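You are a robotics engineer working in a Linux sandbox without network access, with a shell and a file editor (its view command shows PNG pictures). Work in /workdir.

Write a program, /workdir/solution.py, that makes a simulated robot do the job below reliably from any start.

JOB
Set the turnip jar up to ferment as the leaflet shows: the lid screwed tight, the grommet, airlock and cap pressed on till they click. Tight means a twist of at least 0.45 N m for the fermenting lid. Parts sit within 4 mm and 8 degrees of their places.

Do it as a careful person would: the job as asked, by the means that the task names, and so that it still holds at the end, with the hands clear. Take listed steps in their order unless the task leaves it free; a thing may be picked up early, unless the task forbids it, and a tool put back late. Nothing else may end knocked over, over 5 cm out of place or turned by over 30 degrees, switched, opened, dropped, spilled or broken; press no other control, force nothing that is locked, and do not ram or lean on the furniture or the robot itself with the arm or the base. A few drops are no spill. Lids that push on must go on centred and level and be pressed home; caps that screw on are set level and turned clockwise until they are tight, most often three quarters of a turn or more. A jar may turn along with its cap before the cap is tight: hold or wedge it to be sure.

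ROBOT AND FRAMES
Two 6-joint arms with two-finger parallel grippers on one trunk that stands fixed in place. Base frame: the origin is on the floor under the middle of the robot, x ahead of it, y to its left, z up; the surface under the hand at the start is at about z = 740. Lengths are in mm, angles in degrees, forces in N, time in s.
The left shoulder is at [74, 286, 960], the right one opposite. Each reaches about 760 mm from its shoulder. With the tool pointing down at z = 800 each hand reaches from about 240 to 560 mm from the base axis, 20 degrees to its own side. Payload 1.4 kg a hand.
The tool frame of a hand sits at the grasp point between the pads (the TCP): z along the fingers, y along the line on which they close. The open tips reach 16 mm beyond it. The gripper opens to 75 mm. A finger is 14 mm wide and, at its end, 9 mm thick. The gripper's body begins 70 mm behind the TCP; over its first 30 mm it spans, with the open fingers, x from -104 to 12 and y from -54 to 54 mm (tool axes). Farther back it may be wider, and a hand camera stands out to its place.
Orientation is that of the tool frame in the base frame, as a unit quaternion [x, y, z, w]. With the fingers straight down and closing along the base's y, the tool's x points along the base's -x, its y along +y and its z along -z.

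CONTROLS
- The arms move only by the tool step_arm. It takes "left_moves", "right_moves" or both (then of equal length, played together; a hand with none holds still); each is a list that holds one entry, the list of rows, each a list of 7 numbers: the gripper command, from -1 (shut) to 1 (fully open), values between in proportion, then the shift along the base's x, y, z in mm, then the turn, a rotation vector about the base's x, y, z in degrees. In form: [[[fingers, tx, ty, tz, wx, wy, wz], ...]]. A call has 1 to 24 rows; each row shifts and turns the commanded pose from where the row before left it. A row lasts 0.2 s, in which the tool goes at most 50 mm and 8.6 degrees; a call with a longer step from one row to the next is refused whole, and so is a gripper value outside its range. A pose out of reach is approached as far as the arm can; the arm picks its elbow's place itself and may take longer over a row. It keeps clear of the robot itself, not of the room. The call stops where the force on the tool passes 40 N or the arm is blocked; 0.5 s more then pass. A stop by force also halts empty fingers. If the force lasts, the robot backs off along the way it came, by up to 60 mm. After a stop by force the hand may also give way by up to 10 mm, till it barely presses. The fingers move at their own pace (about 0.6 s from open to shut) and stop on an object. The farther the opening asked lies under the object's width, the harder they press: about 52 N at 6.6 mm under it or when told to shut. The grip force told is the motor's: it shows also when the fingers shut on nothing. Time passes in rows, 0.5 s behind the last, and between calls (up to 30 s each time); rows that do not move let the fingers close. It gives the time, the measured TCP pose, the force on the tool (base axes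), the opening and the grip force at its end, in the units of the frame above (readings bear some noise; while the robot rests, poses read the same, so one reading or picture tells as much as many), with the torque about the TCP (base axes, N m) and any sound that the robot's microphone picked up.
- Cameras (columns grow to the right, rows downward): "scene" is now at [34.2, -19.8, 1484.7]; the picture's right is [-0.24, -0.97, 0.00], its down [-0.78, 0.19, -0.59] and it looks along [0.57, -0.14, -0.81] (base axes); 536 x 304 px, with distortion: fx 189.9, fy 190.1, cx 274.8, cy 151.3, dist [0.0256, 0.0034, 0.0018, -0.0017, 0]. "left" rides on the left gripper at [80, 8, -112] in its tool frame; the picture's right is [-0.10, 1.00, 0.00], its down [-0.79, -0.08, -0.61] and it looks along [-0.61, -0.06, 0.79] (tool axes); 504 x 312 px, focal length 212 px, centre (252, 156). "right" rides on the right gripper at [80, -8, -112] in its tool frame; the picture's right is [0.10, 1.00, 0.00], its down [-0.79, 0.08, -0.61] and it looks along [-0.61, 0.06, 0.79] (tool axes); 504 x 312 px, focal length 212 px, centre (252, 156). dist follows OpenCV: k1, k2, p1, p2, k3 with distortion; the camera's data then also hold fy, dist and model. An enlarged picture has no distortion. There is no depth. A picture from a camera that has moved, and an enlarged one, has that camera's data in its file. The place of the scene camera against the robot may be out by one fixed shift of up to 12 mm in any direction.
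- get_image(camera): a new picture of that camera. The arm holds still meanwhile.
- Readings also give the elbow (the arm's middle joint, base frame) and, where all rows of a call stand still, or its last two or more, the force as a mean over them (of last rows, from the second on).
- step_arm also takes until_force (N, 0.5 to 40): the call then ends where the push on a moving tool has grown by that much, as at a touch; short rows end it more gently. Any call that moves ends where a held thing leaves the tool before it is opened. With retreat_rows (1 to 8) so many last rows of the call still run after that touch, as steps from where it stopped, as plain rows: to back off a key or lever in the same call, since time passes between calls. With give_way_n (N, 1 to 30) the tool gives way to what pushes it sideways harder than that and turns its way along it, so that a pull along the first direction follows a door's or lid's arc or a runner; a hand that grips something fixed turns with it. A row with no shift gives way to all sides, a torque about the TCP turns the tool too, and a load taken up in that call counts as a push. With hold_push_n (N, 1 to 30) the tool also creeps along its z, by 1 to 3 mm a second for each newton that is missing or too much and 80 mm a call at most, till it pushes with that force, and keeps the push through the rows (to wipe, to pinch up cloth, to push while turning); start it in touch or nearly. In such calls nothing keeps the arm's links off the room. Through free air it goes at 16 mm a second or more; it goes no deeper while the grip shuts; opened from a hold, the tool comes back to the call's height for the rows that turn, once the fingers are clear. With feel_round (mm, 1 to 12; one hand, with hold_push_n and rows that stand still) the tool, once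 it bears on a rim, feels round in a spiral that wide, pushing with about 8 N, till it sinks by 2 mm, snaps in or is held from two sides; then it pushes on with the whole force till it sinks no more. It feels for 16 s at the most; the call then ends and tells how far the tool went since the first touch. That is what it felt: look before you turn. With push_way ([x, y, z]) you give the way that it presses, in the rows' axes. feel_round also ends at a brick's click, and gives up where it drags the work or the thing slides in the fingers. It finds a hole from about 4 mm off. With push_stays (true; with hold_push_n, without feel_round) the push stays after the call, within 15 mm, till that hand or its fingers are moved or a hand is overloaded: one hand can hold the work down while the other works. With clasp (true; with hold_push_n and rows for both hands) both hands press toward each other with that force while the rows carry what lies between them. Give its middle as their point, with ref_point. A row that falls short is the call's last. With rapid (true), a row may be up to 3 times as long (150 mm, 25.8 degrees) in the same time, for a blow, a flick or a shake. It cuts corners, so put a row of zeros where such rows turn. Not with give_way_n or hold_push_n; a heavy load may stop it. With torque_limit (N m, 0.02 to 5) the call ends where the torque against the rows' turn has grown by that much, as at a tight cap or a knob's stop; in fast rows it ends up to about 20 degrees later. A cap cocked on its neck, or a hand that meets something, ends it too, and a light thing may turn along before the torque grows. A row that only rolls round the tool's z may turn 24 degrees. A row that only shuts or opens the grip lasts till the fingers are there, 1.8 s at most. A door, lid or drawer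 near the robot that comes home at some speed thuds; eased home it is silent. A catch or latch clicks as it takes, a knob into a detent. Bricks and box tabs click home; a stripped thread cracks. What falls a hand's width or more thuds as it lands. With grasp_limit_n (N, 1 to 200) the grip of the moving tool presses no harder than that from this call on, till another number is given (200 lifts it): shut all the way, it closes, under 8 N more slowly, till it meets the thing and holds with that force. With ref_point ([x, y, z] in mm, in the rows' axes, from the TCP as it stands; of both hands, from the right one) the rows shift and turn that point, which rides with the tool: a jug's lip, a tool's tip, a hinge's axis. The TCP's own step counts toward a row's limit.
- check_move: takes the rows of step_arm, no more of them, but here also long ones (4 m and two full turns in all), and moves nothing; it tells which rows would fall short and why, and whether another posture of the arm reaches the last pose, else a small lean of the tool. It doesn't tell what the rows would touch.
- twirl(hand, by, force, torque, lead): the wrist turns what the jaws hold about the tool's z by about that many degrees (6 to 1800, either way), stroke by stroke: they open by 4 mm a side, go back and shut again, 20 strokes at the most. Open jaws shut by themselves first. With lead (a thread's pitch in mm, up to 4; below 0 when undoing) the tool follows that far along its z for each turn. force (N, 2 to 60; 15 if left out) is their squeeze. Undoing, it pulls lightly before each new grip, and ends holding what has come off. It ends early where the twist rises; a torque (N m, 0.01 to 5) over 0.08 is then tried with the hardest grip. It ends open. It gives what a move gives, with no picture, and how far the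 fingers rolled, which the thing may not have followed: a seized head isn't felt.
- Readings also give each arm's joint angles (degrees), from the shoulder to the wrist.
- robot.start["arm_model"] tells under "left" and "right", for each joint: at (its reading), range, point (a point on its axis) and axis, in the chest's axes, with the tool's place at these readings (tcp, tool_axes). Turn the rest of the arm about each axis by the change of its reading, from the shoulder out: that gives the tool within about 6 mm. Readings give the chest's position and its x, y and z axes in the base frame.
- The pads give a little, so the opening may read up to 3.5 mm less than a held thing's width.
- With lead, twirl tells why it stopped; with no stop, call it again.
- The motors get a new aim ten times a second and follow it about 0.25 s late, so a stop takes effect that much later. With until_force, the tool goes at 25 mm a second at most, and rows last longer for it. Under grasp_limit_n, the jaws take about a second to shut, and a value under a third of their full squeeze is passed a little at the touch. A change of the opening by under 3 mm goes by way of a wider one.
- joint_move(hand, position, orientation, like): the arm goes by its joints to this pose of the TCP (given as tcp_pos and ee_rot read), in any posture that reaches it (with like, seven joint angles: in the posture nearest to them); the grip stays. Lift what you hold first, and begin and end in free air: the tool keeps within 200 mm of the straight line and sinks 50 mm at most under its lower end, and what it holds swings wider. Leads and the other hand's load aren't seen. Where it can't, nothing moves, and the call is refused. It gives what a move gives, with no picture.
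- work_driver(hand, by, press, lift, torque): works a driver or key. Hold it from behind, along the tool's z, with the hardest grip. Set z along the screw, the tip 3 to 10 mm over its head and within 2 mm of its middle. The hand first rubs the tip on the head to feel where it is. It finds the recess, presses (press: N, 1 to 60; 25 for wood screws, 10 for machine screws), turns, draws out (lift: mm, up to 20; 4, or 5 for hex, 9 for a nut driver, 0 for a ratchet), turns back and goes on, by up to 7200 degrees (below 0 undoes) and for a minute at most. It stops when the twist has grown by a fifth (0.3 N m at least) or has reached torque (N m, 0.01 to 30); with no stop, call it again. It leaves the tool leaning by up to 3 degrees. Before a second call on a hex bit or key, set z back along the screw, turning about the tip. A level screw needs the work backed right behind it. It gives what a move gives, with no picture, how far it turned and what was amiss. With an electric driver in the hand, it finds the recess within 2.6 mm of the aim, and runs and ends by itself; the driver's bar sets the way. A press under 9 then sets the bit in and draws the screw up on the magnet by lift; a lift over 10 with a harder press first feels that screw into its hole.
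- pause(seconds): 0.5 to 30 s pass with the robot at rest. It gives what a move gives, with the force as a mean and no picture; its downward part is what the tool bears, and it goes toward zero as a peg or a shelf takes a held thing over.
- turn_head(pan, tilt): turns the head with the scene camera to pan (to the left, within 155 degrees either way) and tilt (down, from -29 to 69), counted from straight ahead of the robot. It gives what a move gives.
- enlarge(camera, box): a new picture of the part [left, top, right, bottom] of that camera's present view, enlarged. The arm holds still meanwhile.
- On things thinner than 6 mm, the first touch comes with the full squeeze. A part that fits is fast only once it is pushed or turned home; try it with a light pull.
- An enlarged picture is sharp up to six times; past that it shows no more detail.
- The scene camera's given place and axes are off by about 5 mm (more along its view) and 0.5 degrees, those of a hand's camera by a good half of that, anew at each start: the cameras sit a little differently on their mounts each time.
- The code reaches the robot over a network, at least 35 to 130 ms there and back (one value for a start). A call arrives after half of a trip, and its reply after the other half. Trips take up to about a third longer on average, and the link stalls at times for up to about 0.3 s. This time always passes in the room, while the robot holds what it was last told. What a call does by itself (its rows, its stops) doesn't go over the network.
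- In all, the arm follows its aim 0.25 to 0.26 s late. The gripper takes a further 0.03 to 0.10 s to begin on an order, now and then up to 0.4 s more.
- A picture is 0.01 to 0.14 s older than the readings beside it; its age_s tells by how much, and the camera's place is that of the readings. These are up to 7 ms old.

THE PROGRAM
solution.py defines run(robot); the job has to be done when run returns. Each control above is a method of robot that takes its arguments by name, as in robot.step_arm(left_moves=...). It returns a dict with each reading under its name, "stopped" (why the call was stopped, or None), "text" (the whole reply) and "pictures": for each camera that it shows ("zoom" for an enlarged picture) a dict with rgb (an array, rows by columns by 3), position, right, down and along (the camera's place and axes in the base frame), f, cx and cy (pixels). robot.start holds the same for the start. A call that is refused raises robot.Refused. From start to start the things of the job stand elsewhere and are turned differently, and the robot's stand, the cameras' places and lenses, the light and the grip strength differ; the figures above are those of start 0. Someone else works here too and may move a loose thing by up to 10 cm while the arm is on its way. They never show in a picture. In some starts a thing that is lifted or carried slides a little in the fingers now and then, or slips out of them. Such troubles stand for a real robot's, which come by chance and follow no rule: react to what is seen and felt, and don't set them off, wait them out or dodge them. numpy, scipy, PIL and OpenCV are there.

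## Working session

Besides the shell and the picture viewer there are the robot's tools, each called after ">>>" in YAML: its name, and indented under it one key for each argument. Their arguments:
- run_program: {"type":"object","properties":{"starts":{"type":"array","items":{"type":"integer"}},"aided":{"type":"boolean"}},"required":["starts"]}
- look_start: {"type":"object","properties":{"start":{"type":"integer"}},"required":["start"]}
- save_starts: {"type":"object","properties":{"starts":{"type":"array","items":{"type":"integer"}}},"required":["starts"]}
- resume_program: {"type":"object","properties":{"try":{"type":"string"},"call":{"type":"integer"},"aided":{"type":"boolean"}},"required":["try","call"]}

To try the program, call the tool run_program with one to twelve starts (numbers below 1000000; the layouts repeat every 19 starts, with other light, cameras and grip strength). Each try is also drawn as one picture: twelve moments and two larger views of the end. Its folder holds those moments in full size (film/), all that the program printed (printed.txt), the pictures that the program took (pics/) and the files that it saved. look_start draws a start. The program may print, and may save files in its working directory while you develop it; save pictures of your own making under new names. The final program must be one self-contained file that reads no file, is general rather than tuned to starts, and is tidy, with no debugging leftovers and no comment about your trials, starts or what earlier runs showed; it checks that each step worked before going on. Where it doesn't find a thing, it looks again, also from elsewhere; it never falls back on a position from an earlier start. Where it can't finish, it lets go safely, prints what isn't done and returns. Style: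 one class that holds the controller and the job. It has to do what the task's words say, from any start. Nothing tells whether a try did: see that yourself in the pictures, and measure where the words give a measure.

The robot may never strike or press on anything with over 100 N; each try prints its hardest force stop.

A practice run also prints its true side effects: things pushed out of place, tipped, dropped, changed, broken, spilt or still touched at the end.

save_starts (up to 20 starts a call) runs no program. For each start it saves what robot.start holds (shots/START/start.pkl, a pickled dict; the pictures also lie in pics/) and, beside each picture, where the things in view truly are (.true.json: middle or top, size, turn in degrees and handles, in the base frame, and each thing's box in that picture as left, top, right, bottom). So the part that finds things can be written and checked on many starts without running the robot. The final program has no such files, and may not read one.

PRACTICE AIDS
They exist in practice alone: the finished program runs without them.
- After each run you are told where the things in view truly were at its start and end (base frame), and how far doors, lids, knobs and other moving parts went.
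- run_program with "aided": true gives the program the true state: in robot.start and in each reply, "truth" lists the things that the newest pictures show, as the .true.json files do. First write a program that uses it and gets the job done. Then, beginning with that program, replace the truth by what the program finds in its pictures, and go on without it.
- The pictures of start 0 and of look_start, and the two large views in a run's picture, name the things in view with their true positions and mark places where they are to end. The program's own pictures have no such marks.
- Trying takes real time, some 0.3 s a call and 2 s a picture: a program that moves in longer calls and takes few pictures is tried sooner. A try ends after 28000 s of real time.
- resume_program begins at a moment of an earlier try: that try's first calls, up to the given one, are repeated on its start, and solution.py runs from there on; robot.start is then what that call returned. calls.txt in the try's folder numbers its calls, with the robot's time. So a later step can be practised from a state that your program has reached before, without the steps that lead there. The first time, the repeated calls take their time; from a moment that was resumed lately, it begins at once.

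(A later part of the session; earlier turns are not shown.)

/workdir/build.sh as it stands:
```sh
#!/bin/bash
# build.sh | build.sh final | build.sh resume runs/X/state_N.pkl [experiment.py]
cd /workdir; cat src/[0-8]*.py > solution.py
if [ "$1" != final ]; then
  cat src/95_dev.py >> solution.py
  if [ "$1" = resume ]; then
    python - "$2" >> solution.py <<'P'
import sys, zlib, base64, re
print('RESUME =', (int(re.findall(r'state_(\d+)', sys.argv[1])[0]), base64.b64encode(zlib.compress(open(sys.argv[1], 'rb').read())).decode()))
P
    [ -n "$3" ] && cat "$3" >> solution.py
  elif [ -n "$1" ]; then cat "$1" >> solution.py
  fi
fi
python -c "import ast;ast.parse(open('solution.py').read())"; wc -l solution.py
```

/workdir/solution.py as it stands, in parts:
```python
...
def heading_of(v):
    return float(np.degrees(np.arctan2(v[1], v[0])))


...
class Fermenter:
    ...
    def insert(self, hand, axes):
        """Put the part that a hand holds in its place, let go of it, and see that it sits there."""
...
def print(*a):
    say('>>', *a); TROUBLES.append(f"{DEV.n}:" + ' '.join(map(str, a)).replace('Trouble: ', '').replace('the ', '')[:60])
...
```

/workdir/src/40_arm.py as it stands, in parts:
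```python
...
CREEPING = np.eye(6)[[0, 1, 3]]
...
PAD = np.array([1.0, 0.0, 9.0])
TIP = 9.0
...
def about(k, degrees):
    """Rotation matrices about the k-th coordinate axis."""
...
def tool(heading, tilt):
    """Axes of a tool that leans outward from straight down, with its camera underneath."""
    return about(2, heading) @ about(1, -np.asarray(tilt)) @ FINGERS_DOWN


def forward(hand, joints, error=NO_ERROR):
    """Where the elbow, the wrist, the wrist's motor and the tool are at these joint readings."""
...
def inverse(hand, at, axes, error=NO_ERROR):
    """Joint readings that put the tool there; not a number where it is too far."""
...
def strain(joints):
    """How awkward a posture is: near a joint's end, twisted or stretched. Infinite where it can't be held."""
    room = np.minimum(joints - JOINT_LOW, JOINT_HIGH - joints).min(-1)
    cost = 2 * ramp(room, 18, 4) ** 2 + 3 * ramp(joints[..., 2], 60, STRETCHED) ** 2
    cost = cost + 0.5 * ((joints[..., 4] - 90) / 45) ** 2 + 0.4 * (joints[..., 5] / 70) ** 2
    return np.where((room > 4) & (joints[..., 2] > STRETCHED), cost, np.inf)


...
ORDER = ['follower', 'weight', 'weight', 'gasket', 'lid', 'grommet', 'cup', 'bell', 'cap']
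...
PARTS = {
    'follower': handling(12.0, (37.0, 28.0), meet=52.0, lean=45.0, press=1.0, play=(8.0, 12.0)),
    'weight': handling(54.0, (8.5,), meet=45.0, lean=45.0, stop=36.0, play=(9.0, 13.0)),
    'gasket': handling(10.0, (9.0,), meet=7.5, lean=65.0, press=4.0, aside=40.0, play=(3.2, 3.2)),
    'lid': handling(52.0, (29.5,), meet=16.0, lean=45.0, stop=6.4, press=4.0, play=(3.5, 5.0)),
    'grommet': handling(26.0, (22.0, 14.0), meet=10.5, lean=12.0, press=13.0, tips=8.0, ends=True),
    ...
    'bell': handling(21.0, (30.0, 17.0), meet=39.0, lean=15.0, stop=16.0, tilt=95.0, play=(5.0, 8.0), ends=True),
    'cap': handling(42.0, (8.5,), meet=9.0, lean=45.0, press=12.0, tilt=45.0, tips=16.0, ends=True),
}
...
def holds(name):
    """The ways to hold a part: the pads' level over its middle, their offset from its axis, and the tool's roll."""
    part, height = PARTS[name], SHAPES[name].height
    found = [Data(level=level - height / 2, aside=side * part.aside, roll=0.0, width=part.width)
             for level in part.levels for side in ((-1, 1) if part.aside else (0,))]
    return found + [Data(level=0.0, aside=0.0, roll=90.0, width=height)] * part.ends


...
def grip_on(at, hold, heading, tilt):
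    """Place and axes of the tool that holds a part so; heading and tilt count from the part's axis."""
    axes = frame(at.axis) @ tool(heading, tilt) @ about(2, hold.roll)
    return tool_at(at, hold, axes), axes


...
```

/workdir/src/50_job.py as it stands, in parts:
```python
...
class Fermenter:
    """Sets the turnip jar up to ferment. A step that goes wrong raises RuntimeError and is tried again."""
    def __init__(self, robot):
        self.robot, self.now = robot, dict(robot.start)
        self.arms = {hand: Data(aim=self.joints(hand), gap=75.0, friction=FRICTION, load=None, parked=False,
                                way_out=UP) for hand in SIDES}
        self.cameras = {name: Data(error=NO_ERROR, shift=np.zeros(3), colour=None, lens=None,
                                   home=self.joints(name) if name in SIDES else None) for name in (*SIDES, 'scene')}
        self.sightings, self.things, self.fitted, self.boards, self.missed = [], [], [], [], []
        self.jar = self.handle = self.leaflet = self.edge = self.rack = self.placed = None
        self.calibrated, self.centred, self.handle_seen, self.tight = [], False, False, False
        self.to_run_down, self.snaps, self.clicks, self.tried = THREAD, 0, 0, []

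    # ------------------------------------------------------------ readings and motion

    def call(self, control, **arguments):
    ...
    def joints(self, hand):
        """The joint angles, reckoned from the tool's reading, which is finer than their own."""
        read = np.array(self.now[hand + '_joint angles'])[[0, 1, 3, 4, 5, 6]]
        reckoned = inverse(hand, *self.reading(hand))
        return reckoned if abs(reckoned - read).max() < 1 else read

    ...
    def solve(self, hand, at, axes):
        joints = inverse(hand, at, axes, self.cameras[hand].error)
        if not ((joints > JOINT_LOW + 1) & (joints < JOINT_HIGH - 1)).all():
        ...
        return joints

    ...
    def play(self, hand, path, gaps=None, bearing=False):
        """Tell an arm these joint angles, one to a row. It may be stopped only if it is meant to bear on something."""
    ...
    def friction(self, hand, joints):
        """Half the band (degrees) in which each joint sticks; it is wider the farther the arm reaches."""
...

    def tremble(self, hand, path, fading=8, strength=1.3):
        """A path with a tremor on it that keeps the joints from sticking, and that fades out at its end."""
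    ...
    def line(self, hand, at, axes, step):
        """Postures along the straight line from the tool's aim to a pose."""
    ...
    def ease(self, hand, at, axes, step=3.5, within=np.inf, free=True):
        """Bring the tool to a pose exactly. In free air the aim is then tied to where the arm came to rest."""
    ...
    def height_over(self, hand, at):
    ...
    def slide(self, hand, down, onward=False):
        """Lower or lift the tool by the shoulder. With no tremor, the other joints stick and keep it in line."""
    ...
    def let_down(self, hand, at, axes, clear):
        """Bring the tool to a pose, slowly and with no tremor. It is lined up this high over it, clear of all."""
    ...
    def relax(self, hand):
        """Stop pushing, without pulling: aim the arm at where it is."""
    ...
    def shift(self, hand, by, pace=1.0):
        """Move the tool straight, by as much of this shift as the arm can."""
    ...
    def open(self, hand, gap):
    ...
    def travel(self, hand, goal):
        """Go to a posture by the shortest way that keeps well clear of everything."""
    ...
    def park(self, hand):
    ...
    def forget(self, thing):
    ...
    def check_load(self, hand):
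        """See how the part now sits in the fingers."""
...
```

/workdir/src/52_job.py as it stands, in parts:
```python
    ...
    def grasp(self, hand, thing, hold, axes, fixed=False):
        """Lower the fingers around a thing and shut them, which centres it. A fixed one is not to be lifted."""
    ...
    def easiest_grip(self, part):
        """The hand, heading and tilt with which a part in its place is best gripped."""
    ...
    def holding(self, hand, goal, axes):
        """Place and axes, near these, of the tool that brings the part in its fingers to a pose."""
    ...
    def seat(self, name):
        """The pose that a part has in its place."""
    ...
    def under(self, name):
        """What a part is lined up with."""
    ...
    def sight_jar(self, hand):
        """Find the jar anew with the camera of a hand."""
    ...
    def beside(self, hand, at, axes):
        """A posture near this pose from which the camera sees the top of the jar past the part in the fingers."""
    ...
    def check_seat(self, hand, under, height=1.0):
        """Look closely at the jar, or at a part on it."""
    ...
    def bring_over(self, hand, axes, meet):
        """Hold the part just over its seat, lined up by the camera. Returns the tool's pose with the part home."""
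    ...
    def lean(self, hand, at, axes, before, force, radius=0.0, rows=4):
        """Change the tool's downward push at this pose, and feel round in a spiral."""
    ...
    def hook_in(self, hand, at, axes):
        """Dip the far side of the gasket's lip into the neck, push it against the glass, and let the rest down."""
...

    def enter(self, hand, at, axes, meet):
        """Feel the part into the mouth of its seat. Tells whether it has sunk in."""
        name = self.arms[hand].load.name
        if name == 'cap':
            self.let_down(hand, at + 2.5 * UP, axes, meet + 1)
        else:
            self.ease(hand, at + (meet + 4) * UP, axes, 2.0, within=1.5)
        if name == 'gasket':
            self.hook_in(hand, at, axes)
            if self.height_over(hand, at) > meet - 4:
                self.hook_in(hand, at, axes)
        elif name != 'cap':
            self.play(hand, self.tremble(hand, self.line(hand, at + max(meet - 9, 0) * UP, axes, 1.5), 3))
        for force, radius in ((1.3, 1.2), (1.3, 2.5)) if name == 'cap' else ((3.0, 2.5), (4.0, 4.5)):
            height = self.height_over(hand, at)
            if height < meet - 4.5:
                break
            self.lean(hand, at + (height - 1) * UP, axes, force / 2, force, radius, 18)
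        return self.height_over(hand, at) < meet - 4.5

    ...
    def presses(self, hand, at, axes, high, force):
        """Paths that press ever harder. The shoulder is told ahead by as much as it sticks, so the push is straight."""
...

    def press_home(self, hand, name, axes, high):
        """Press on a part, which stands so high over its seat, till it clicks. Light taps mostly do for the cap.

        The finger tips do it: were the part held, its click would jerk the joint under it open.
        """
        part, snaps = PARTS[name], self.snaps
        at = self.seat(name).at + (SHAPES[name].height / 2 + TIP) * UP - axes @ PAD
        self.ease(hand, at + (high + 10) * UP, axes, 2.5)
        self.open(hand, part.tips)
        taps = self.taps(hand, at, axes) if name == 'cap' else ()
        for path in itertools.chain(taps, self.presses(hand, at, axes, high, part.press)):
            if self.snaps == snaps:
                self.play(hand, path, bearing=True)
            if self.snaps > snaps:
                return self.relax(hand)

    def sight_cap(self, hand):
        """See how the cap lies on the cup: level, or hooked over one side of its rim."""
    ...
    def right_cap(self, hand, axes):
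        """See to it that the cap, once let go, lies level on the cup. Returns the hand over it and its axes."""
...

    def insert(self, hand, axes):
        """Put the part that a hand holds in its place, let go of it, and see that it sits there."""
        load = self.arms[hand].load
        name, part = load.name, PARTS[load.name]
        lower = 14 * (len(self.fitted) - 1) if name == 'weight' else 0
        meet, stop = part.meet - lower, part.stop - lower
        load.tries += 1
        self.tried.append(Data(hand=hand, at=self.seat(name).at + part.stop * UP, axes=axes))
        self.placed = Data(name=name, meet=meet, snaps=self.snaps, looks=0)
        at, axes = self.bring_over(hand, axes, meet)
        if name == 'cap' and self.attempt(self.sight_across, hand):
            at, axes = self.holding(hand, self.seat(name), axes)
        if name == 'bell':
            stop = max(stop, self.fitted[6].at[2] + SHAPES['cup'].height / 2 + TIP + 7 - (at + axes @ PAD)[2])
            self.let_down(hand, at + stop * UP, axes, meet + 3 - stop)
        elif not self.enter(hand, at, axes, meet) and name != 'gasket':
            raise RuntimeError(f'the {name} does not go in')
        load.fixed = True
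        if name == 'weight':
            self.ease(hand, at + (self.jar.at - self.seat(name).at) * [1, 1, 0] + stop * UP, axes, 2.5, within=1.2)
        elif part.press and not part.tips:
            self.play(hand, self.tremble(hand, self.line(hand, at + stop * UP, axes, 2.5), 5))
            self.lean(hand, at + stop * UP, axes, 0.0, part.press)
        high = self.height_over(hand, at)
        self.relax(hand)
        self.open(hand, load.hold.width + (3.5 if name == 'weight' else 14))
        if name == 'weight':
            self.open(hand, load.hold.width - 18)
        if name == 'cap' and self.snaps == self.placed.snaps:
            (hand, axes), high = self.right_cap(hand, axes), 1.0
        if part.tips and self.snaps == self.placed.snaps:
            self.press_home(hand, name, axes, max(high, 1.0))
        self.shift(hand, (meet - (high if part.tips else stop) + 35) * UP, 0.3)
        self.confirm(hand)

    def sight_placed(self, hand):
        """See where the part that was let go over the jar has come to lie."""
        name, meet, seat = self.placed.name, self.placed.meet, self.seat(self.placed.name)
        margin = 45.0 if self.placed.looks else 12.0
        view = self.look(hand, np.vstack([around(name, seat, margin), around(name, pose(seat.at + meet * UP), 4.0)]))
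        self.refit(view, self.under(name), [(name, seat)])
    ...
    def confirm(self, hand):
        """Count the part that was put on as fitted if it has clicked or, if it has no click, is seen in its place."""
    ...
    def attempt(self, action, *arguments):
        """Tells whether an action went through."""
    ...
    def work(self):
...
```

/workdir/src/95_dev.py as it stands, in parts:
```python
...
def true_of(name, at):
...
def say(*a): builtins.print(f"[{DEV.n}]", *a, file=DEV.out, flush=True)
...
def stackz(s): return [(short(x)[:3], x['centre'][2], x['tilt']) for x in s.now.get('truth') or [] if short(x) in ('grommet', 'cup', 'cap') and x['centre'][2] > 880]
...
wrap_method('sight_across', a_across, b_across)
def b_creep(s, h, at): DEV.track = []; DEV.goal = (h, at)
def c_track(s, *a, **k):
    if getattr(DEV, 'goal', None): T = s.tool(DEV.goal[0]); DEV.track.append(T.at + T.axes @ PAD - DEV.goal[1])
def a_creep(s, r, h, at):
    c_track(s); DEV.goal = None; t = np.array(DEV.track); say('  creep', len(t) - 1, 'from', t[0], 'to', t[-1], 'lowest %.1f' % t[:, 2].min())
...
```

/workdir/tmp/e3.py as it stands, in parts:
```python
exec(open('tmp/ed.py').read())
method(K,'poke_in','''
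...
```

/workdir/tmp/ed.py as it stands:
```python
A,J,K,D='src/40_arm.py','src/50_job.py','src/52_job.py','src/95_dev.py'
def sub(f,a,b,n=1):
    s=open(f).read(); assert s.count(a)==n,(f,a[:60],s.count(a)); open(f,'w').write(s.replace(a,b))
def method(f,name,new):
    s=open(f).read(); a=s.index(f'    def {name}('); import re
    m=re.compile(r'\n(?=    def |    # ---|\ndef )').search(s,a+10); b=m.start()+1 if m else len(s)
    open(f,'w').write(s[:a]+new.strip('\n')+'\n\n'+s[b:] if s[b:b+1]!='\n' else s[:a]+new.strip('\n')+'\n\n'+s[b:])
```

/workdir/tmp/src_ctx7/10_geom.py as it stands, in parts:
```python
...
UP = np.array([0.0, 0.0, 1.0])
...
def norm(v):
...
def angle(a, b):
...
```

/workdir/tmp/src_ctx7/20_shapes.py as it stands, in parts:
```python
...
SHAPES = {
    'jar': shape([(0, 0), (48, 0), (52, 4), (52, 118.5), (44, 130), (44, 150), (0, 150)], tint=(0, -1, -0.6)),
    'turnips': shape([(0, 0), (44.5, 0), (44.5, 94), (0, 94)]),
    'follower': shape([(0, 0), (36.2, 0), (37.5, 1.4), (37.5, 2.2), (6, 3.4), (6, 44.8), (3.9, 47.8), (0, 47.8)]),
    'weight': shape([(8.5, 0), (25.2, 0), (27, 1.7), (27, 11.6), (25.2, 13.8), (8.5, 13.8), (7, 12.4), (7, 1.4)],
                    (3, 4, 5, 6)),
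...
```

```bash
cd /workdir && sed -i 's/print(n,len.*/rows=np.array(k[hand+"_moves"][0]); print(n,len(rows),T.at+T.axes@S.PAD,"dq",(q-prev)[:4] if prev is not None else "","cmd",rows[:,1:4].sum(0).round(1),r[hand+"_force"][2]); prev=q/' tmp/q.py; python tmp/q.py 052_start76 512 523 right | cut -c1-120; python tmp/q.py 052_start84 816 825 right | cut -c1-120;  python tmp/q.py 052_start84 677 690 left | cut -c1-120; python tmp/q.py 052_start84 775 815 right | cut -c1-120 | awk 'NR%2==0' | head -12
```

```text
512 17 [553.07  13.29 999.15] dq  cmd [-0.5 -0.5  7.6] -1.2
513 3 [553.17  12.98 999.03] dq [-0.01  0.11 -0.24  0.26] cmd [ 0.2 -0.9 -5.3] -0.8
514 3 [553.26  12.89 998.84] dq [-0.05 -0.03  0.12 -0.12] cmd [ 0.1 -0.8 -5.6] 0.1
515 3 [553.05  12.78 998.34] dq [ 0.   -0.08  0.24 -0.16] cmd [ 0.  -0.7 -5.7] 0.3
516 3 [553.15  12.57 997.93] dq [ 0.01  0.02  0.05 -0.03] cmd [-0.  -0.8 -5.5] 0.0
517 3 [554.03  11.52 995.58] dq [-0.14  0.28 -0.08  0.07] cmd [-0.1 -0.8 -5.5] 2.0
518 3 [554.09  11.4  993.24] dq [-0.01  0.25 -0.06  0.09] cmd [-0.8  0.2 -4.5] 1.5
519 3 [553.86  11.32 984.87] dq [-0.02  0.85 -0.11  0.27] cmd [-0.3  0.6 -2.7] -0.5
520 3 [553.73  11.31 983.44] dq [-0.01  0.1   0.07 -0.03] cmd [0.2 0.9 0.5] -0.8
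521 3 [553.73  11.41 983.54] dq [ 0.01  0.02 -0.05  0.03] cmd [0.2 0.9 0.5] 0.7
522 9 [553.73  11.3  982.94] dq [ 0.03  0.01  0.11 -0.08] cmd [ 0.1  0.1 -9.7] 1.4
523 22 [552.82  10.97 977.91] dq [-0.07  0.56 -0.3   0.59] cmd [-2.9 -2.4 15.3] 0.6
[0.42 1.54 1.26 1.21 0.93 0.98]
816 16 [ 611.88   -8.06 1005.68] dq  cmd [ 1.9  0.4 12.2] 1.8
817 3 [ 611.96   -7.81 1009.01] dq [-0.    0.02 -0.65  0.35] cmd [-0.5  0.6 -7.6] -3.9
818 3 [609.76  -9.15 999.02] dq [-0.04 -0.09  1.71 -0.37] cmd [-0.4 -0.2 -9.5] -2.9
819 3 [ 610.95   -7.37 1004.87] dq [ 0.14 -0.11 -0.62 -0.16] cmd [ 0.6  1.2 -2.3] -3.5
820 3 [ 610.66   -8.2  1001.95] dq [-0.1   0.13  0.19  0.09] cmd [ 0.2 -0.8 -7.5] 1.5
821 3 [610.23  -8.73 992.68] dq [-0.01  0.32  1.03 -0.45] cmd [ 0.2  0.1 -5.7] -4.0
822 3 [612.46  -8.11 991.89] dq [-0.05  1.09 -1.83  0.74] cmd [0.7 0.3 0.5] 1.9
823 3 [610.88  -8.4  985.74] dq [ 0.03  0.07  0.83 -0.12] cmd [-1.   0.4 -0.5] 2.5
824 9 [610.57  -8.   985.34] dq [ 0.04  0.12 -0.2   0.17] cmd [ 0.2  0.1 -5.3] -0.3
825 2 [609.26  -9.43 978.09] dq [-0.03  0.46  0.21  0.41] cmd [ -3.4  -2.9 -10.9] -2.1
[0.48 1.52 1.26 1.16 0.93 0.84]
677 13 [ 607.57   -1.58 1011.57] dq  cmd [-0.5  0.2  7. ] -1.1
678 3 [ 607.35   -1.97 1011.16] dq [ 0.05  0.15 -0.27  0.26] cmd [-0.1  0.1 -6. ] -1.8
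679 3 [ 607.55   -1.57 1011.06] dq [-0.04 -0.03  0.08 -0.07] cmd [-0.2  0.1 -5.8] -3.5
680 3 [ 607.33   -1.57 1010.46] dq [-0.01  0.05 -0.02  0.09] cmd [-0.2  0.1 -5.8] -2.6
681 3 [ 607.63   -1.26 1010.36] dq [-0.04  0.02  0.01 -0.04] cmd [-0.2  0.1 -5.5] 0.0
682 3 [ 606.8    -2.13 1008.96] dq [0.16 0.05 0.1  0.04] cmd [-0.7 -0.6 -5.2] -1.3
683 3 [ 607.1    -1.5  1004.22] dq [-0.11  0.37  0.1   0.02] cmd [ 0.1  0.9 -4.7] -1.5
684 3 [ 606.58   -1.01 1000.3 ] dq [ 0.01  0.45 -0.36  0.63] cmd [-0.4  0.2 -3.6] 0.6
685 3 [ 606.28   -1.43 1000.09] dq [ 0.02 -0.06  0.16 -0.13] cmd [ 0.5 -0.3  0.5] -1.1
686 3 [606.08  -1.53 999.99] dq [ 0.02 -0.05  0.1  -0.06] cmd [ 0.5 -0.3  0.5] -2.2
687 3 [606.31  -1.39 996.77] dq [-0.02  0.38 -0.18  0.19] cmd [0.9 0.4 0.5] -1.6
688 3 [606.82  -0.69 996.58] dq [-0.08 -0.1   0.29 -0.31] cmd [ 0.5 -0.3  0.6] -2.1
689 3 [606.43  -1.89 996.88] dq [ 0.14  0.08 -0.2   0.12] cmd [ 0.1 -1.   0.6] 0.2
690 9 [606.1   -2.18 995.38] dq [ 0.03  0.03  0.21 -0.13] cmd [ 0.2 -0.1 -5.3] 0.6
[0.5  1.61 1.35 1.19 1.03 1.04]
776 3 [610.04  -8.28 976.28] dq [-0.   -0.08  0.11 -0.16] cmd [0. 0. 0.] 1.4
779 10 [609.36 -10.55 969.36] dq [ 0.09  0.73  4.03 -1.69] cmd [ 0.3  1.4 -1.1] 1.9
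781 21 [ 613.92   -8.18 1025.86] dq [-0.07 -5.26  0.78 -2.73] cmd [ 1.4  2.4 23. ] 0.1
783 6 [611.04  -6.67 978.6 ] dq [-0.13 -0.89  1.67 -1.04] cmd [ 1.8 -2.9 12. ] 1.9
785 3 [609.28  -6.45 973.17] dq [ 0.04 -0.06  0.31 -0.15] cmd [ -1.4   1.2 -13.6] -0.6
787 14 [611.71  -5.82 997.83] dq [ 0.05 -2.24  0.17 -0.9 ] cmd [ 0.6 -0.3 14.3] -3.3
789 3 [ 612.29   -3.89 1011.95] dq [ 0.   -0.22 -2.45  0.82] cmd [-1.   2.6  7.5] -1.8
791 14 [609.13  -9.15 976.78] dq [-0.12 -0.7   6.   -2.67] cmd [ -0.2  -2.  -14.6] -0.1
793 3 [ 613.67   -7.52 1003.38] dq [-0.06  0.32 -2.55  0.92] cmd [-0.1 -0.7  3.2] -2.4
795 7 [610.29  -9.37 982.72] dq [-0.01 -1.63  3.32 -1.9 ] cmd [-0.2  0.5  3.7] -2.3
797 3 [610.83  -9.6  979.8 ] dq [-0.07  0.09 -0.19  0.1 ] cmd [-0.8 -1.2 -7.2] 2.3
799 10 [610.08  -8.46 990.58] dq [ 0.08  0.62 -0.51  0.77] cmd [ 0.1  0.8 -7.6] 0.9
```

```bash
cd /workdir && python - <<'E'
import sys; sys.path.insert(0,'.')
import solution as S, numpy as np
np.set_printoptions(precision=0,suppress=True,linewidth=200)
T=np.arange(30,81,5.)
print(T)
for xy in ((611,-6),(551,15),(560,-75),(480,0)):
  for z in (900,975,1010):
    hd=S.heading_of(np.array(xy)-[60,-300]); ax=S.tool(hd,T); q=S.inverse('right',np.array([*xy,z])-ax@S.PAD,ax)
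    print(xy,z,'elbow',q[:,2],'J4',q[[0,5,-1],3])
E
grep -n "def rise_over" -A8 src/40_arm.py; python rv.py 052_start94 588 2>&1 | tail -1; grep -E "confirm weight" runs/052_start94/dev.txt | cut -c1-150
```

```text
[30. 35. 40. 45. 50. 55. 60. 65. 70. 75. 80.]
(611, -6) 900 elbow [ nan  nan  38.  55.  67.  76.  83.  90.  95. 100. 103.] J4 [ nan   5. -45.]
(611, -6) 975 elbow [nan nan nan 30. 51. 63. 73. 81. 88. 94. 99.] J4 [ nan  20. -32.]
(611, -6) 1010 elbow [nan nan nan nan 37. 54. 66. 75. 83. 90. 95.] J4 [ nan  29. -25.]
(551, 15) 900 elbow [ 32.  52.  65.  75.  84.  91.  98. 103. 108. 112. 115.] J4 [ 58.  -1. -51.]
(551, 15) 975 elbow [ nan  nan  45.  60.  71.  80.  88.  95. 101. 107. 111.] J4 [ nan  14. -36.]
(551, 15) 1010 elbow [ nan  nan  24.  49.  63.  73.  82.  90.  96. 102. 107.] J4 [ nan  22. -29.]
(560, -75) 900 elbow [ 59.  70.  80.  88.  96. 102. 108. 114. 118. 122. 125.] J4 [ 45.  -5. -56.]
(560, -75) 975 elbow [ 32.  52.  65.  75.  84.  92.  99. 106. 111. 116. 120.] J4 [ 67.  10. -39.]
(560, -75) 1010 elbow [ nan  36.  54.  67.  77.  85.  93. 100. 106. 112. 117.] J4 [ nan  18. -32.]
(480, 0) 900 elbow [ 74.  83.  91.  98. 105. 112. 117. 122. 127. 130. 133.] J4 [ 39.  -8. -60.]
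(480, 0) 975 elbow [ 56.  67.  77.  86.  94. 101. 108. 114. 119. 124. 129.] J4 [ 57.   8. -42.]
(480, 0) 1010 elbow [ 41.  57.  69.  78.  87.  95. 102. 109. 115. 120. 125.] J4 [ 67.  15. -33.]
265:def rise_over(name, at, hold):
266-    """How far the hand must rise from a grip for the finger tips to clear the part."""
267-    return ring_points(name, at)[:, 2].max() - (at.at + hold.level * at.axis)[2] + TIP + 7
[116] confirm weight sc0.67/0.88 off [-0.2  0.4 -1.2] [408.2 -30.8 852.8] T1.5 err[-0.8 -2.8  3.8] T0 y42
[146] confirm weight sc0.76/0.90 off [ 0.4 -0.3 -1. ] [408.1 -32.3 866.6] T1.5 err[-0.9 -2.3  3.6] T0 y40
```

```bash
cd /workdir && cat > tmp/e.py <<'E'
exec(open('tmp/ed.py').read())
method(J,'creep','''
    def creep(self, hand, at, within=0.45):
        """Bring the pads down to a place, finely: three joints are told on, step by step, till each slips there."""
        arm, error = self.arms[hand], self.cameras[hand].error
        for near in np.linspace(within, within + 1, 40):
            here, landed = self.joints(hand), self.now[hand + '_force'][2] > 5
            places = forward(hand, here + 0.01 * np.vstack([np.zeros(6), CREEPING]), error)
            pads = places.at + places.axes @ PAD
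            levers, miss = (pads[1:] - pads[0]) / 0.01, at - pads[0]
            if norm(miss[:2]) < near + landed and (miss[2] > -1.5 or landed):
                return
            lack = np.linalg.solve(levers.T, miss + 2 * max(norm(miss[:2]) - near, 0) * UP)
            lack[1] = 0 if landed else max(lack[1], 0)
            lack = lack * (abs(lack) * np.linalg.norm(levers, axis=1) > 0.3) @ CREEPING
            step = np.sign(lack) * np.maximum(0.6 * abs(lack), 0.15 * self.friction(hand, here))
            self.play(hand, np.linspace(arm.aim, arm.aim + step, 4)[1:])
        raise RuntimeError(f'the {hand} arm does not come to rest in line')
''')
method(K,'enter','''
    def enter(self, hand, at, axes, meet):
        """Feel the part into the mouth of its seat. Tells whether it has sunk in."""
        self.ease(hand, at + (meet + 4) * UP, axes, 2.0, within=1.5)
        if self.arms[hand].load.name == 'gasket':
            self.hook_in(hand, at, axes)
            if self.height_over(hand, at) > meet - 4:
                self.hook_in(hand, at, axes)
        else:
            self.play(hand, self.tremble(hand, self.line(hand, at + max(meet - 9, 0) * UP, axes, 1.5), 3))
        for force, radius in ((3.0, 2.5), (4.0, 4.5)):
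            height = self.height_over(hand, at)
            if height < meet - 4.5:
                break
            self.lean(hand, at + (height - 1) * UP, axes, force / 2, force, radius, 18)
        return self.height_over(hand, at) < meet - 4.5
''')
method(K,'press_home','''
    def tips_on(self, hand, name, axes, high):
        """The tool's pose with its tips on top of a part in its seat, tilted further if the arm would be stretched."""
        top, tilts = self.seat(name).at + (SHAPES[name].height / 2 + TIP) * UP, np.arange(0, 16, 5.0)
        options = axes @ about(1, -tilts)
        lifted = inverse(hand, top + (high + 15) * UP - options @ PAD, options, self.cameras[hand].error)
        axes = options[np.argmin(2 * strain(lifted) + tilts / 20)]
        return top - axes @ PAD, axes

    def press_home(self, hand, name, axes, high):
        """Press on a part, which stands so high over its seat, till it clicks. Light taps mostly do for the cap.

        The finger tips do it: were the part held, its click would jerk the joint under it open.
        """
        part, snaps = PARTS[name], self.snaps
        at, axes = self.tips_on(hand, name, axes, high)
        self.ease(hand, at + (high + 12) * UP, axes, 2.5)
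        self.open(hand, part.tips)
        taps = self.taps(hand, at, axes) if name == 'cap' else ()
        for path in itertools.chain(taps, self.presses(hand, at, axes, high, part.press)):
            if self.snaps == snaps:
                self.play(hand, path, bearing=True)
            if self.snaps > snaps:
                return self.relax(hand)

    def stands_ready(self, thing):
        """Tells whether a part stands in the mouth of its seat, so that it only wants pressing."""
        part, off = PARTS[thing.name], thing.at - self.seat(thing.name).at
        return part.tips and norm(off[:2]) < 6 and -4 < off[2] < part.meet - 3 and angle(thing.axis, UP) < 8

    def press_again(self, thing):
        name, high = thing.name, max(thing.at[2] - self.seat(thing.name).at[2], 1.0)
        hand, heading, tilt = self.easiest_grip(thing)
        self.tried.append(Data(hand=hand, at=thing.at, axes=tool(heading, tilt)))
        at, axes = self.tips_on(hand, name, tool(heading, tilt), high + 10)
        self.open(hand, 75)
        self.travel(hand, self.beside(hand, at + (high + 32) * UP, axes))
        self.sight_jar(hand)
        self.travel(hand, self.solve(hand, self.tips_on(hand, name, axes, high)[0] + (high + 20) * UP, axes))
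        self.check_seat(hand, self.under(name))
        self.forget(thing)
        self.placed = Data(name=name, meet=PARTS[name].meet, snaps=self.snaps, looks=0)
        self.press_home(hand, name, axes, high)
        self.shift(hand, 45 * UP, 0.3)
        self.confirm(hand)
''')
method(K,'insert','''
    def insert(self, hand, axes):
        """Put the part that a hand holds in its place, let go of it, and see that it sits there."""
        load = self.arms[hand].load
        name, part = load.name, PARTS[load.name]
        lower = 14 * (len(self.fitted) - 1) if name == 'weight' else 0
        meet, stop = part.meet - lower, part.stop - lower
        load.tries += 1
        self.tried.append(Data(hand=hand, at=self.seat(name).at + part.stop * UP, axes=axes))
        self.placed = Data(name=name, meet=meet, snaps=self.snaps, looks=0)
        at, axes = self.bring_over(hand, axes, meet)
        if name == 'cap' and self.attempt(self.sight_across, hand):
            at, axes = self.holding(hand, self.seat(name), axes)
        if name == 'bell':
            stop = max(stop, self.fitted[6].at[2] + SHAPES['cup'].height / 2 + TIP + 7 - (at + axes @ PAD)[2])
        if name in ('bell', 'cap'):
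            self.let_down(hand, at + stop * UP, axes, meet + 3.5 - stop)
        elif not self.enter(hand, at, axes, meet) and name != 'gasket':
            raise RuntimeError(f'the {name} does not go in')
        if name == 'weight':
            inward = (self.jar.at - self.seat(name).at) * [1, 1, 0]
            self.creep(hand, at + axes @ PAD + inward + stop * UP, 1.0)
            if self.height_over(hand, at) > meet - 4.5:
                raise RuntimeError('the weight has come off the stem')
        load.fixed = True
        if part.press and not part.tips:
            self.play(hand, self.tremble(hand, self.line(hand, at + stop * UP, axes, 2.5), 5))
            self.lean(hand, at + stop * UP, axes, 0.0, part.press)
        high = self.height_over(hand, at)
        self.relax(hand)
        self.open(hand, load.hold.width + (3.5 if name == 'weight' else 14))
        if name == 'weight':
            self.open(hand, load.hold.width - 18)
        if name == 'cap' and self.snaps == self.placed.snaps:
            (hand, axes), high = self.right_cap(hand, axes), 1.0
        if part.tips and self.snaps == self.placed.snaps:
            self.press_home(hand, name, axes, max(high, 1.0))
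        self.shift(hand, (meet - (high if part.tips else stop) + 35) * UP, 0.3)
        self.confirm(hand)
''')
sub(K,"""        self.placed = None
        if not after_trouble:
""","""        self.placed = None
        for thing in self.things:
            if thing.name == ORDER[done] and self.stands_ready(thing) and len(self.tried) < 4:
                return self.press_again(thing)
        if not after_trouble:
""")
sub(A,"meet=9.0, lean=45.0, press=12.0, tilt=45.0, tips=16.0","meet=9.0, lean=45.0, stop=4.0, press=12.0, tips=16.0")
sub(D,"def b_creep(s, h, at):","def b_creep(s, h, at, *a):")
sub(D,"def a_creep(s, r, h, at):","def a_creep(s, r, h, at, *a):")
E
python tmp/e.py; cat > tmp/xs.py <<'E'
_insert = Fermenter.insert
def insert(self, hand, axes):
    if self.arms[hand].load.name != 'cap' or getattr(self, 'poked', 0): return _insert(self, hand, axes)
    self.poked = 1; hold = holds('cap')[0]; first = hand, axes
    t0 = time.time()
    for k in range(6):
        say('X trial', k)
        at, axes = self.bring_over(hand, axes, 9.0)
        self.attempt(self.sight_across, hand)
        at, axes = self.holding(hand, self.seat('cap'), axes)
        self.let_down(hand, at + 4 * UP + [(0, 0, 0), (-.5, -.5, 0), (0, 0, 0), (.6, -.6, 0), (0, 0, 0), (.6, .6, 0)][k], axes, 8.5)
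        self.relax(hand); self.open(hand, 56); say('X released', stackz(self))
        if true_of('cap', at).at[2] < 900 or self.clicks < 2: raise SystemExit
        hand, axes = self.right_cap(hand, axes)
        say('X righted', stackz(self))
        if time.time() - t0 > 660 or k == 5: break
        if hand != first[0]: self.park(hand)
        hand, axes = first
        at, axes = grip_on(self.seat('cap'), hold, hd(axes), angle(axes[:, 2], -UP))
        self.open(hand, 62); self.travel(hand, self.solve(hand, at + 35 * UP, axes))
        cap = self.sight_cap(hand); cap.at[2] = self.seat('cap').at[2] + 1.5
        self.grasp(hand, Data(name='cap', at=cap.at, axis=UP), hold, axes, fixed=True)
        self.arms[hand].load.fixed = False
        self.relax(hand); self.slide(hand, -16.0); self.shift(hand, 12 * UP, 0.2); self.check_load(hand)
    self.placed = Data(name='cap', meet=9.0, snaps=self.snaps, looks=0)
    raise RuntimeError('X staged')
Fermenter.insert = insert
def experiment(b):
    try: b.work()
    except SystemExit: pass
E
./build.sh resume runs/046_start63/state_313.pkl tmp/xs.py
```

```text
2583 solution.py
```

>>> resume_program:
  try: "046_start63"
  call: 313
  aided: true

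```text
start 63: the program ran to its end; ended at 1699 s after 622 calls; force stops 0; side effects: pj cap is still touched; picture: runs/053_start63/film.png
truly, at the start (base frame, mm): turnip jar middle [407.0, 32.0, 815.0], turned -81.0 degrees; pickle follower middle [366.0, 247.0, 772.0], turned -155.0 degrees; stoneware weight middle [507.0, 360.0, 755.0], turned -103.0 degrees; stoneware weight middle [309.0, 343.0, 747.0], turned 90.0 degrees; jar gasket middle [548.0, 224.0, 761.0], turned -88.0 degrees; airlock bell middle [319.0, -250.0, 757.0], turned 129.0 degrees; fermenting lid middle [567.0, -146.0, 766.0], turned -5.0 degrees; lid grommet middle [381.0, -104.0, 758.0], turned -91.0 degrees; airlock cup middle [607.0, -283.0, 782.0], turned -83.0 degrees; airlock cap middle [448.0, -335.0, 752.0], turned -151.0 degrees; grey fermenting board middle [482.0, -197.0, 754.0], turned -87.0 degrees; white fermenting board middle [491.0, 277.0, 748.0], turned -88.0 degrees
truly, at the end (base frame, mm): turnip jar middle [405.0, 36.0, 815.0], turned -93.0 degrees; pickle follower middle [403.0, 16.0, 862.0], turned 164.0 degrees; stoneware weight middle [404.0, 16.0, 849.0], turned -155.0 degrees; stoneware weight middle [404.0, 16.0, 863.0], turned 79.0 degrees; jar gasket middle [404.0, 15.0, 888.0], turned -134.0 degrees; airlock bell middle [403.0, 15.0, 951.0], turned 117.0 degrees; fermenting lid middle [404.0, 15.0, 895.0], turned -172.0 degrees; lid grommet middle [404.0, 15.0, 913.0], turned -102.0 degrees; airlock cup middle [404.0, 15.0, 940.0], turned -49.0 degrees; airlock cap middle [290.0, -378.0, 1090.0], turned -42.0 degrees; white fermenting board middle [491.0, 277.0, 748.0], turned -88.0 degrees
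672:X staged | 691:cap has not gone home | 855:cap is not to be seen in its place | 874:cap is not to be seen in its place | 888:jar is not where it was seen | 902:jar is not where it was seen | 916:jar is not where it was seen | 930:jar is not where it was seen | 935:Not done: cap, a joint of airlock, which has sprung open
```

```bash
cd /workdir && grep -A400 "step 8" runs/053_start63/dev.txt | grep -E "slide [0-9]|HEARD|X r|RAISE|press_home|nudge|confirm|Trace|>>" | cut -c1-130
```

```text
[508]   slide 8.5 cap [-0.  -0.2  9.6] [-3.3, -3.1, 1.2] true [-1.  0. 42.]
[510] X released [('gro', 914.0, 0), ('cup', 940.0, 0), ('cap', 981.0, 180)]
[512] X righted [('gro', 914.0, 0), ('cup', 940.0, 0), ('cap', 981.0, 180)]
[539]   slide 8.5 cap [-0.3 -1.2 11.7] [-3.8, -2.7, 1.8] true [ 0. -1. 42.]
[541] X released [('gro', 914.0, 0), ('cup', 940.0, 0), ('cap', 981.0, 180)]
[543] X righted [('gro', 914.0, 0), ('cup', 940.0, 0), ('cap', 981.0, 180)]
[568]   slide 8.5 cap [-0.4  0.6 11.3] [-3.7, -2.5, 2.8] true [-1.  1. 43.]
[570] X released [('gro', 914.0, 0), ('cup', 940.0, 0), ('cap', 981.0, 180)]
[572] X righted [('gro', 914.0, 0), ('cup', 940.0, 0), ('cap', 981.0, 180)]
[596]   slide 8.5 cap [ 0.7 -1.1 11.4] [-1.5, -1.9, 0.8] true [ 0.  0. 43.]
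[598] X released [('gro', 914.0, 0), ('cup', 940.0, 0), ('cap', 981.0, 180)]
[600] X righted [('gro', 914.0, 0), ('cup', 940.0, 0), ('cap', 981.0, 180)]
[625]   slide 8.5 cap [-0.4  0.5 11.2] [-3.2, -2.7, 1.4] true [-1.  1. 43.]
[627] X released [('gro', 914.0, 0), ('cup', 940.0, 0), ('cap', 981.0, 180)]
[629] X righted [('gro', 914.0, 0), ('cup', 940.0, 0), ('cap', 981.0, 180)]
[668]   slide 8.5 cap [ 1.   0.8 11.8] [-2.3, -1.8, 2.4] true [ 1.  1. 43.]
[670] X released [('gro', 914.0, 0), ('cup', 940.0, 0), ('cap', 981.0, 180)]
[672] X righted [('gro', 914.0, 0), ('cup', 940.0, 0), ('cap', 981.0, 180)]
[672] RAISE step RuntimeError('X staged') sc0.78/1.00
[672] >> Trouble: X staged
[691] confirm cap sc0.93/1.00 off [2.2 1.3 9.7] [407.1   8.5 983.9] T0.3 err[ 2.1 -8.5  2.9] T180 y13
[691] RAISE step RuntimeError('the cap has not gone home') sc0.93/1.00
[691] >> Trouble: the cap has not gone home
[735]   slide 8.5 cap [0.3 0.3 7.2] [-2.1, -2.4, 0.7] true [ 0.  1. 41.]
[782]   slide 5.5 tips [0.3 0.2 0.6] [-1.5, -1.3, 0.1] true [ 0.  3. 41.]
[793] HEARD pop [-1.1, -1.5, 10.6]
[804]   slide 5.5 tips [0.1 0.6 0.5] [-5.8, -5.4, -2.2] true [ 1.  3. 42.]
[835]   slide 5.5 tips [0.1 0.1 0.1] [-1.4, -2.4, 0.4] true [ 1.  3. 42.]
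[853] press_home cap high1.0 clicks 1 [('gro', 913.0, 0), ('cup', 940.0, 0), ('cap', 987.0, 179)]
[855] confirm cap sc0.40/1.00 off [-0.3  3.4 -8.7] [403.1  11.8 965.3] T5.3 err[ -0.9  -4.2 -81.7] T176 y13
[855] RAISE step RuntimeError('the cap is not to be seen in its place') sc0.25/0.81
[855] >> Trouble: the cap is not to be seen in its place
[874] confirm cap sc0.39/1.00 off [ 2.9  1.3 -6.9] [408.3   8.1 967.6] T5.4 err[ 117.3  386.1 -124.4] T168 y-42
[874] RAISE step RuntimeError('the cap is not to be seen in its place') sc0.40/1.00
[874] >> Trouble: the cap is not to be seen in its place
[888] RAISE sight_jar RuntimeError('the jar is not where it was seen') sc0.41/1.00
[888] >> Trouble: the jar is not where it was seen
[902] RAISE sight_jar RuntimeError('the jar is not where it was seen') sc0.40/0.97
[902] >> Trouble: the jar is not where it was seen
[916] RAISE sight_jar RuntimeError('the jar is not where it was seen') sc0.39/1.00
[916] >> Trouble: the jar is not where it was seen
[930] RAISE sight_jar RuntimeError('the jar is not where it was seen') sc0.38/0.99
[930] >> Trouble: the jar is not where it was seen
[935] >> Not done: cap, a joint of the airlock, which has sprung open
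```

```bash
cd /workdir && wc -l src/*.py && ls runs | tail -8 && cat tmp/xs.py && cat tmp/seg.sh
```

```text
    72 src/10_geom.py
   122 src/20_shapes.py
   282 src/30_vision.py
   227 src/32_survey.py
   267 src/40_arm.py
   738 src/50_job.py
   718 src/52_job.py
   126 src/95_dev.py
    31 src/base_dev.py
    44 src/kin_dev.py
  2627 total
049_start63
050_start63
051_start63
052_start76
052_start80
052_start84
052_start94
053_start63
_insert = Fermenter.insert
def insert(self, hand, axes):
    if self.arms[hand].load.name != 'cap' or getattr(self, 'poked', 0): return _insert(self, hand, axes)
    self.poked = 1; hold = holds('cap')[0]; first = hand, axes
    t0 = time.time()
    for k in range(6):
        say('X trial', k)
        at, axes = self.bring_over(hand, axes, 9.0)
        self.attempt(self.sight_across, hand)
        at, axes = self.holding(hand, self.seat('cap'), axes)
        self.let_down(hand, at + 4 * UP + [(0, 0, 0), (-.5, -.5, 0), (0, 0, 0), (.6, -.6, 0), (0, 0, 0), (.6, .6, 0)][k], axes, 8.5)
        self.relax(hand); self.open(hand, 56); say('X released', stackz(self))
        if true_of('cap', at).at[2] < 900 or self.clicks < 2: raise SystemExit
        hand, axes = self.right_cap(hand, axes)
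        say('X righted', stackz(self))
        if time.time() - t0 > 660 or k == 5: break
        if hand != first[0]: self.park(hand)
        hand, axes = first
        at, axes = grip_on(self.seat('cap'), hold, hd(axes), angle(axes[:, 2], -UP))
        self.open(hand, 62); self.travel(hand, self.solve(hand, at + 35 * UP, axes))
        cap = self.sight_cap(hand); cap.at[2] = self.seat('cap').at[2] + 1.5
        self.grasp(hand, Data(name='cap', at=cap.at, axis=UP), hold, axes, fixed=True)
        self.arms[hand].load.fixed = False
        self.relax(hand); self.slide(hand, -16.0); self.shift(hand, 12 * UP, 0.2); self.check_load(hand)
    self.placed = Data(name='cap', meet=9.0, snaps=self.snaps, looks=0)
    raise RuntimeError('X staged')
Fermenter.insert = insert
def experiment(b):
    try: b.work()
    except SystemExit: pass
#!/bin/bash
# seg.sh RUN a b [width]
awk -F'[][]' -v a=$2 -v b=$3 '$2>=a && $2<=b' /workdir/runs/$1/dev.txt | sed 's/np.float64//g; s/RuntimeError//' | cut -c1-${4:-170}
```

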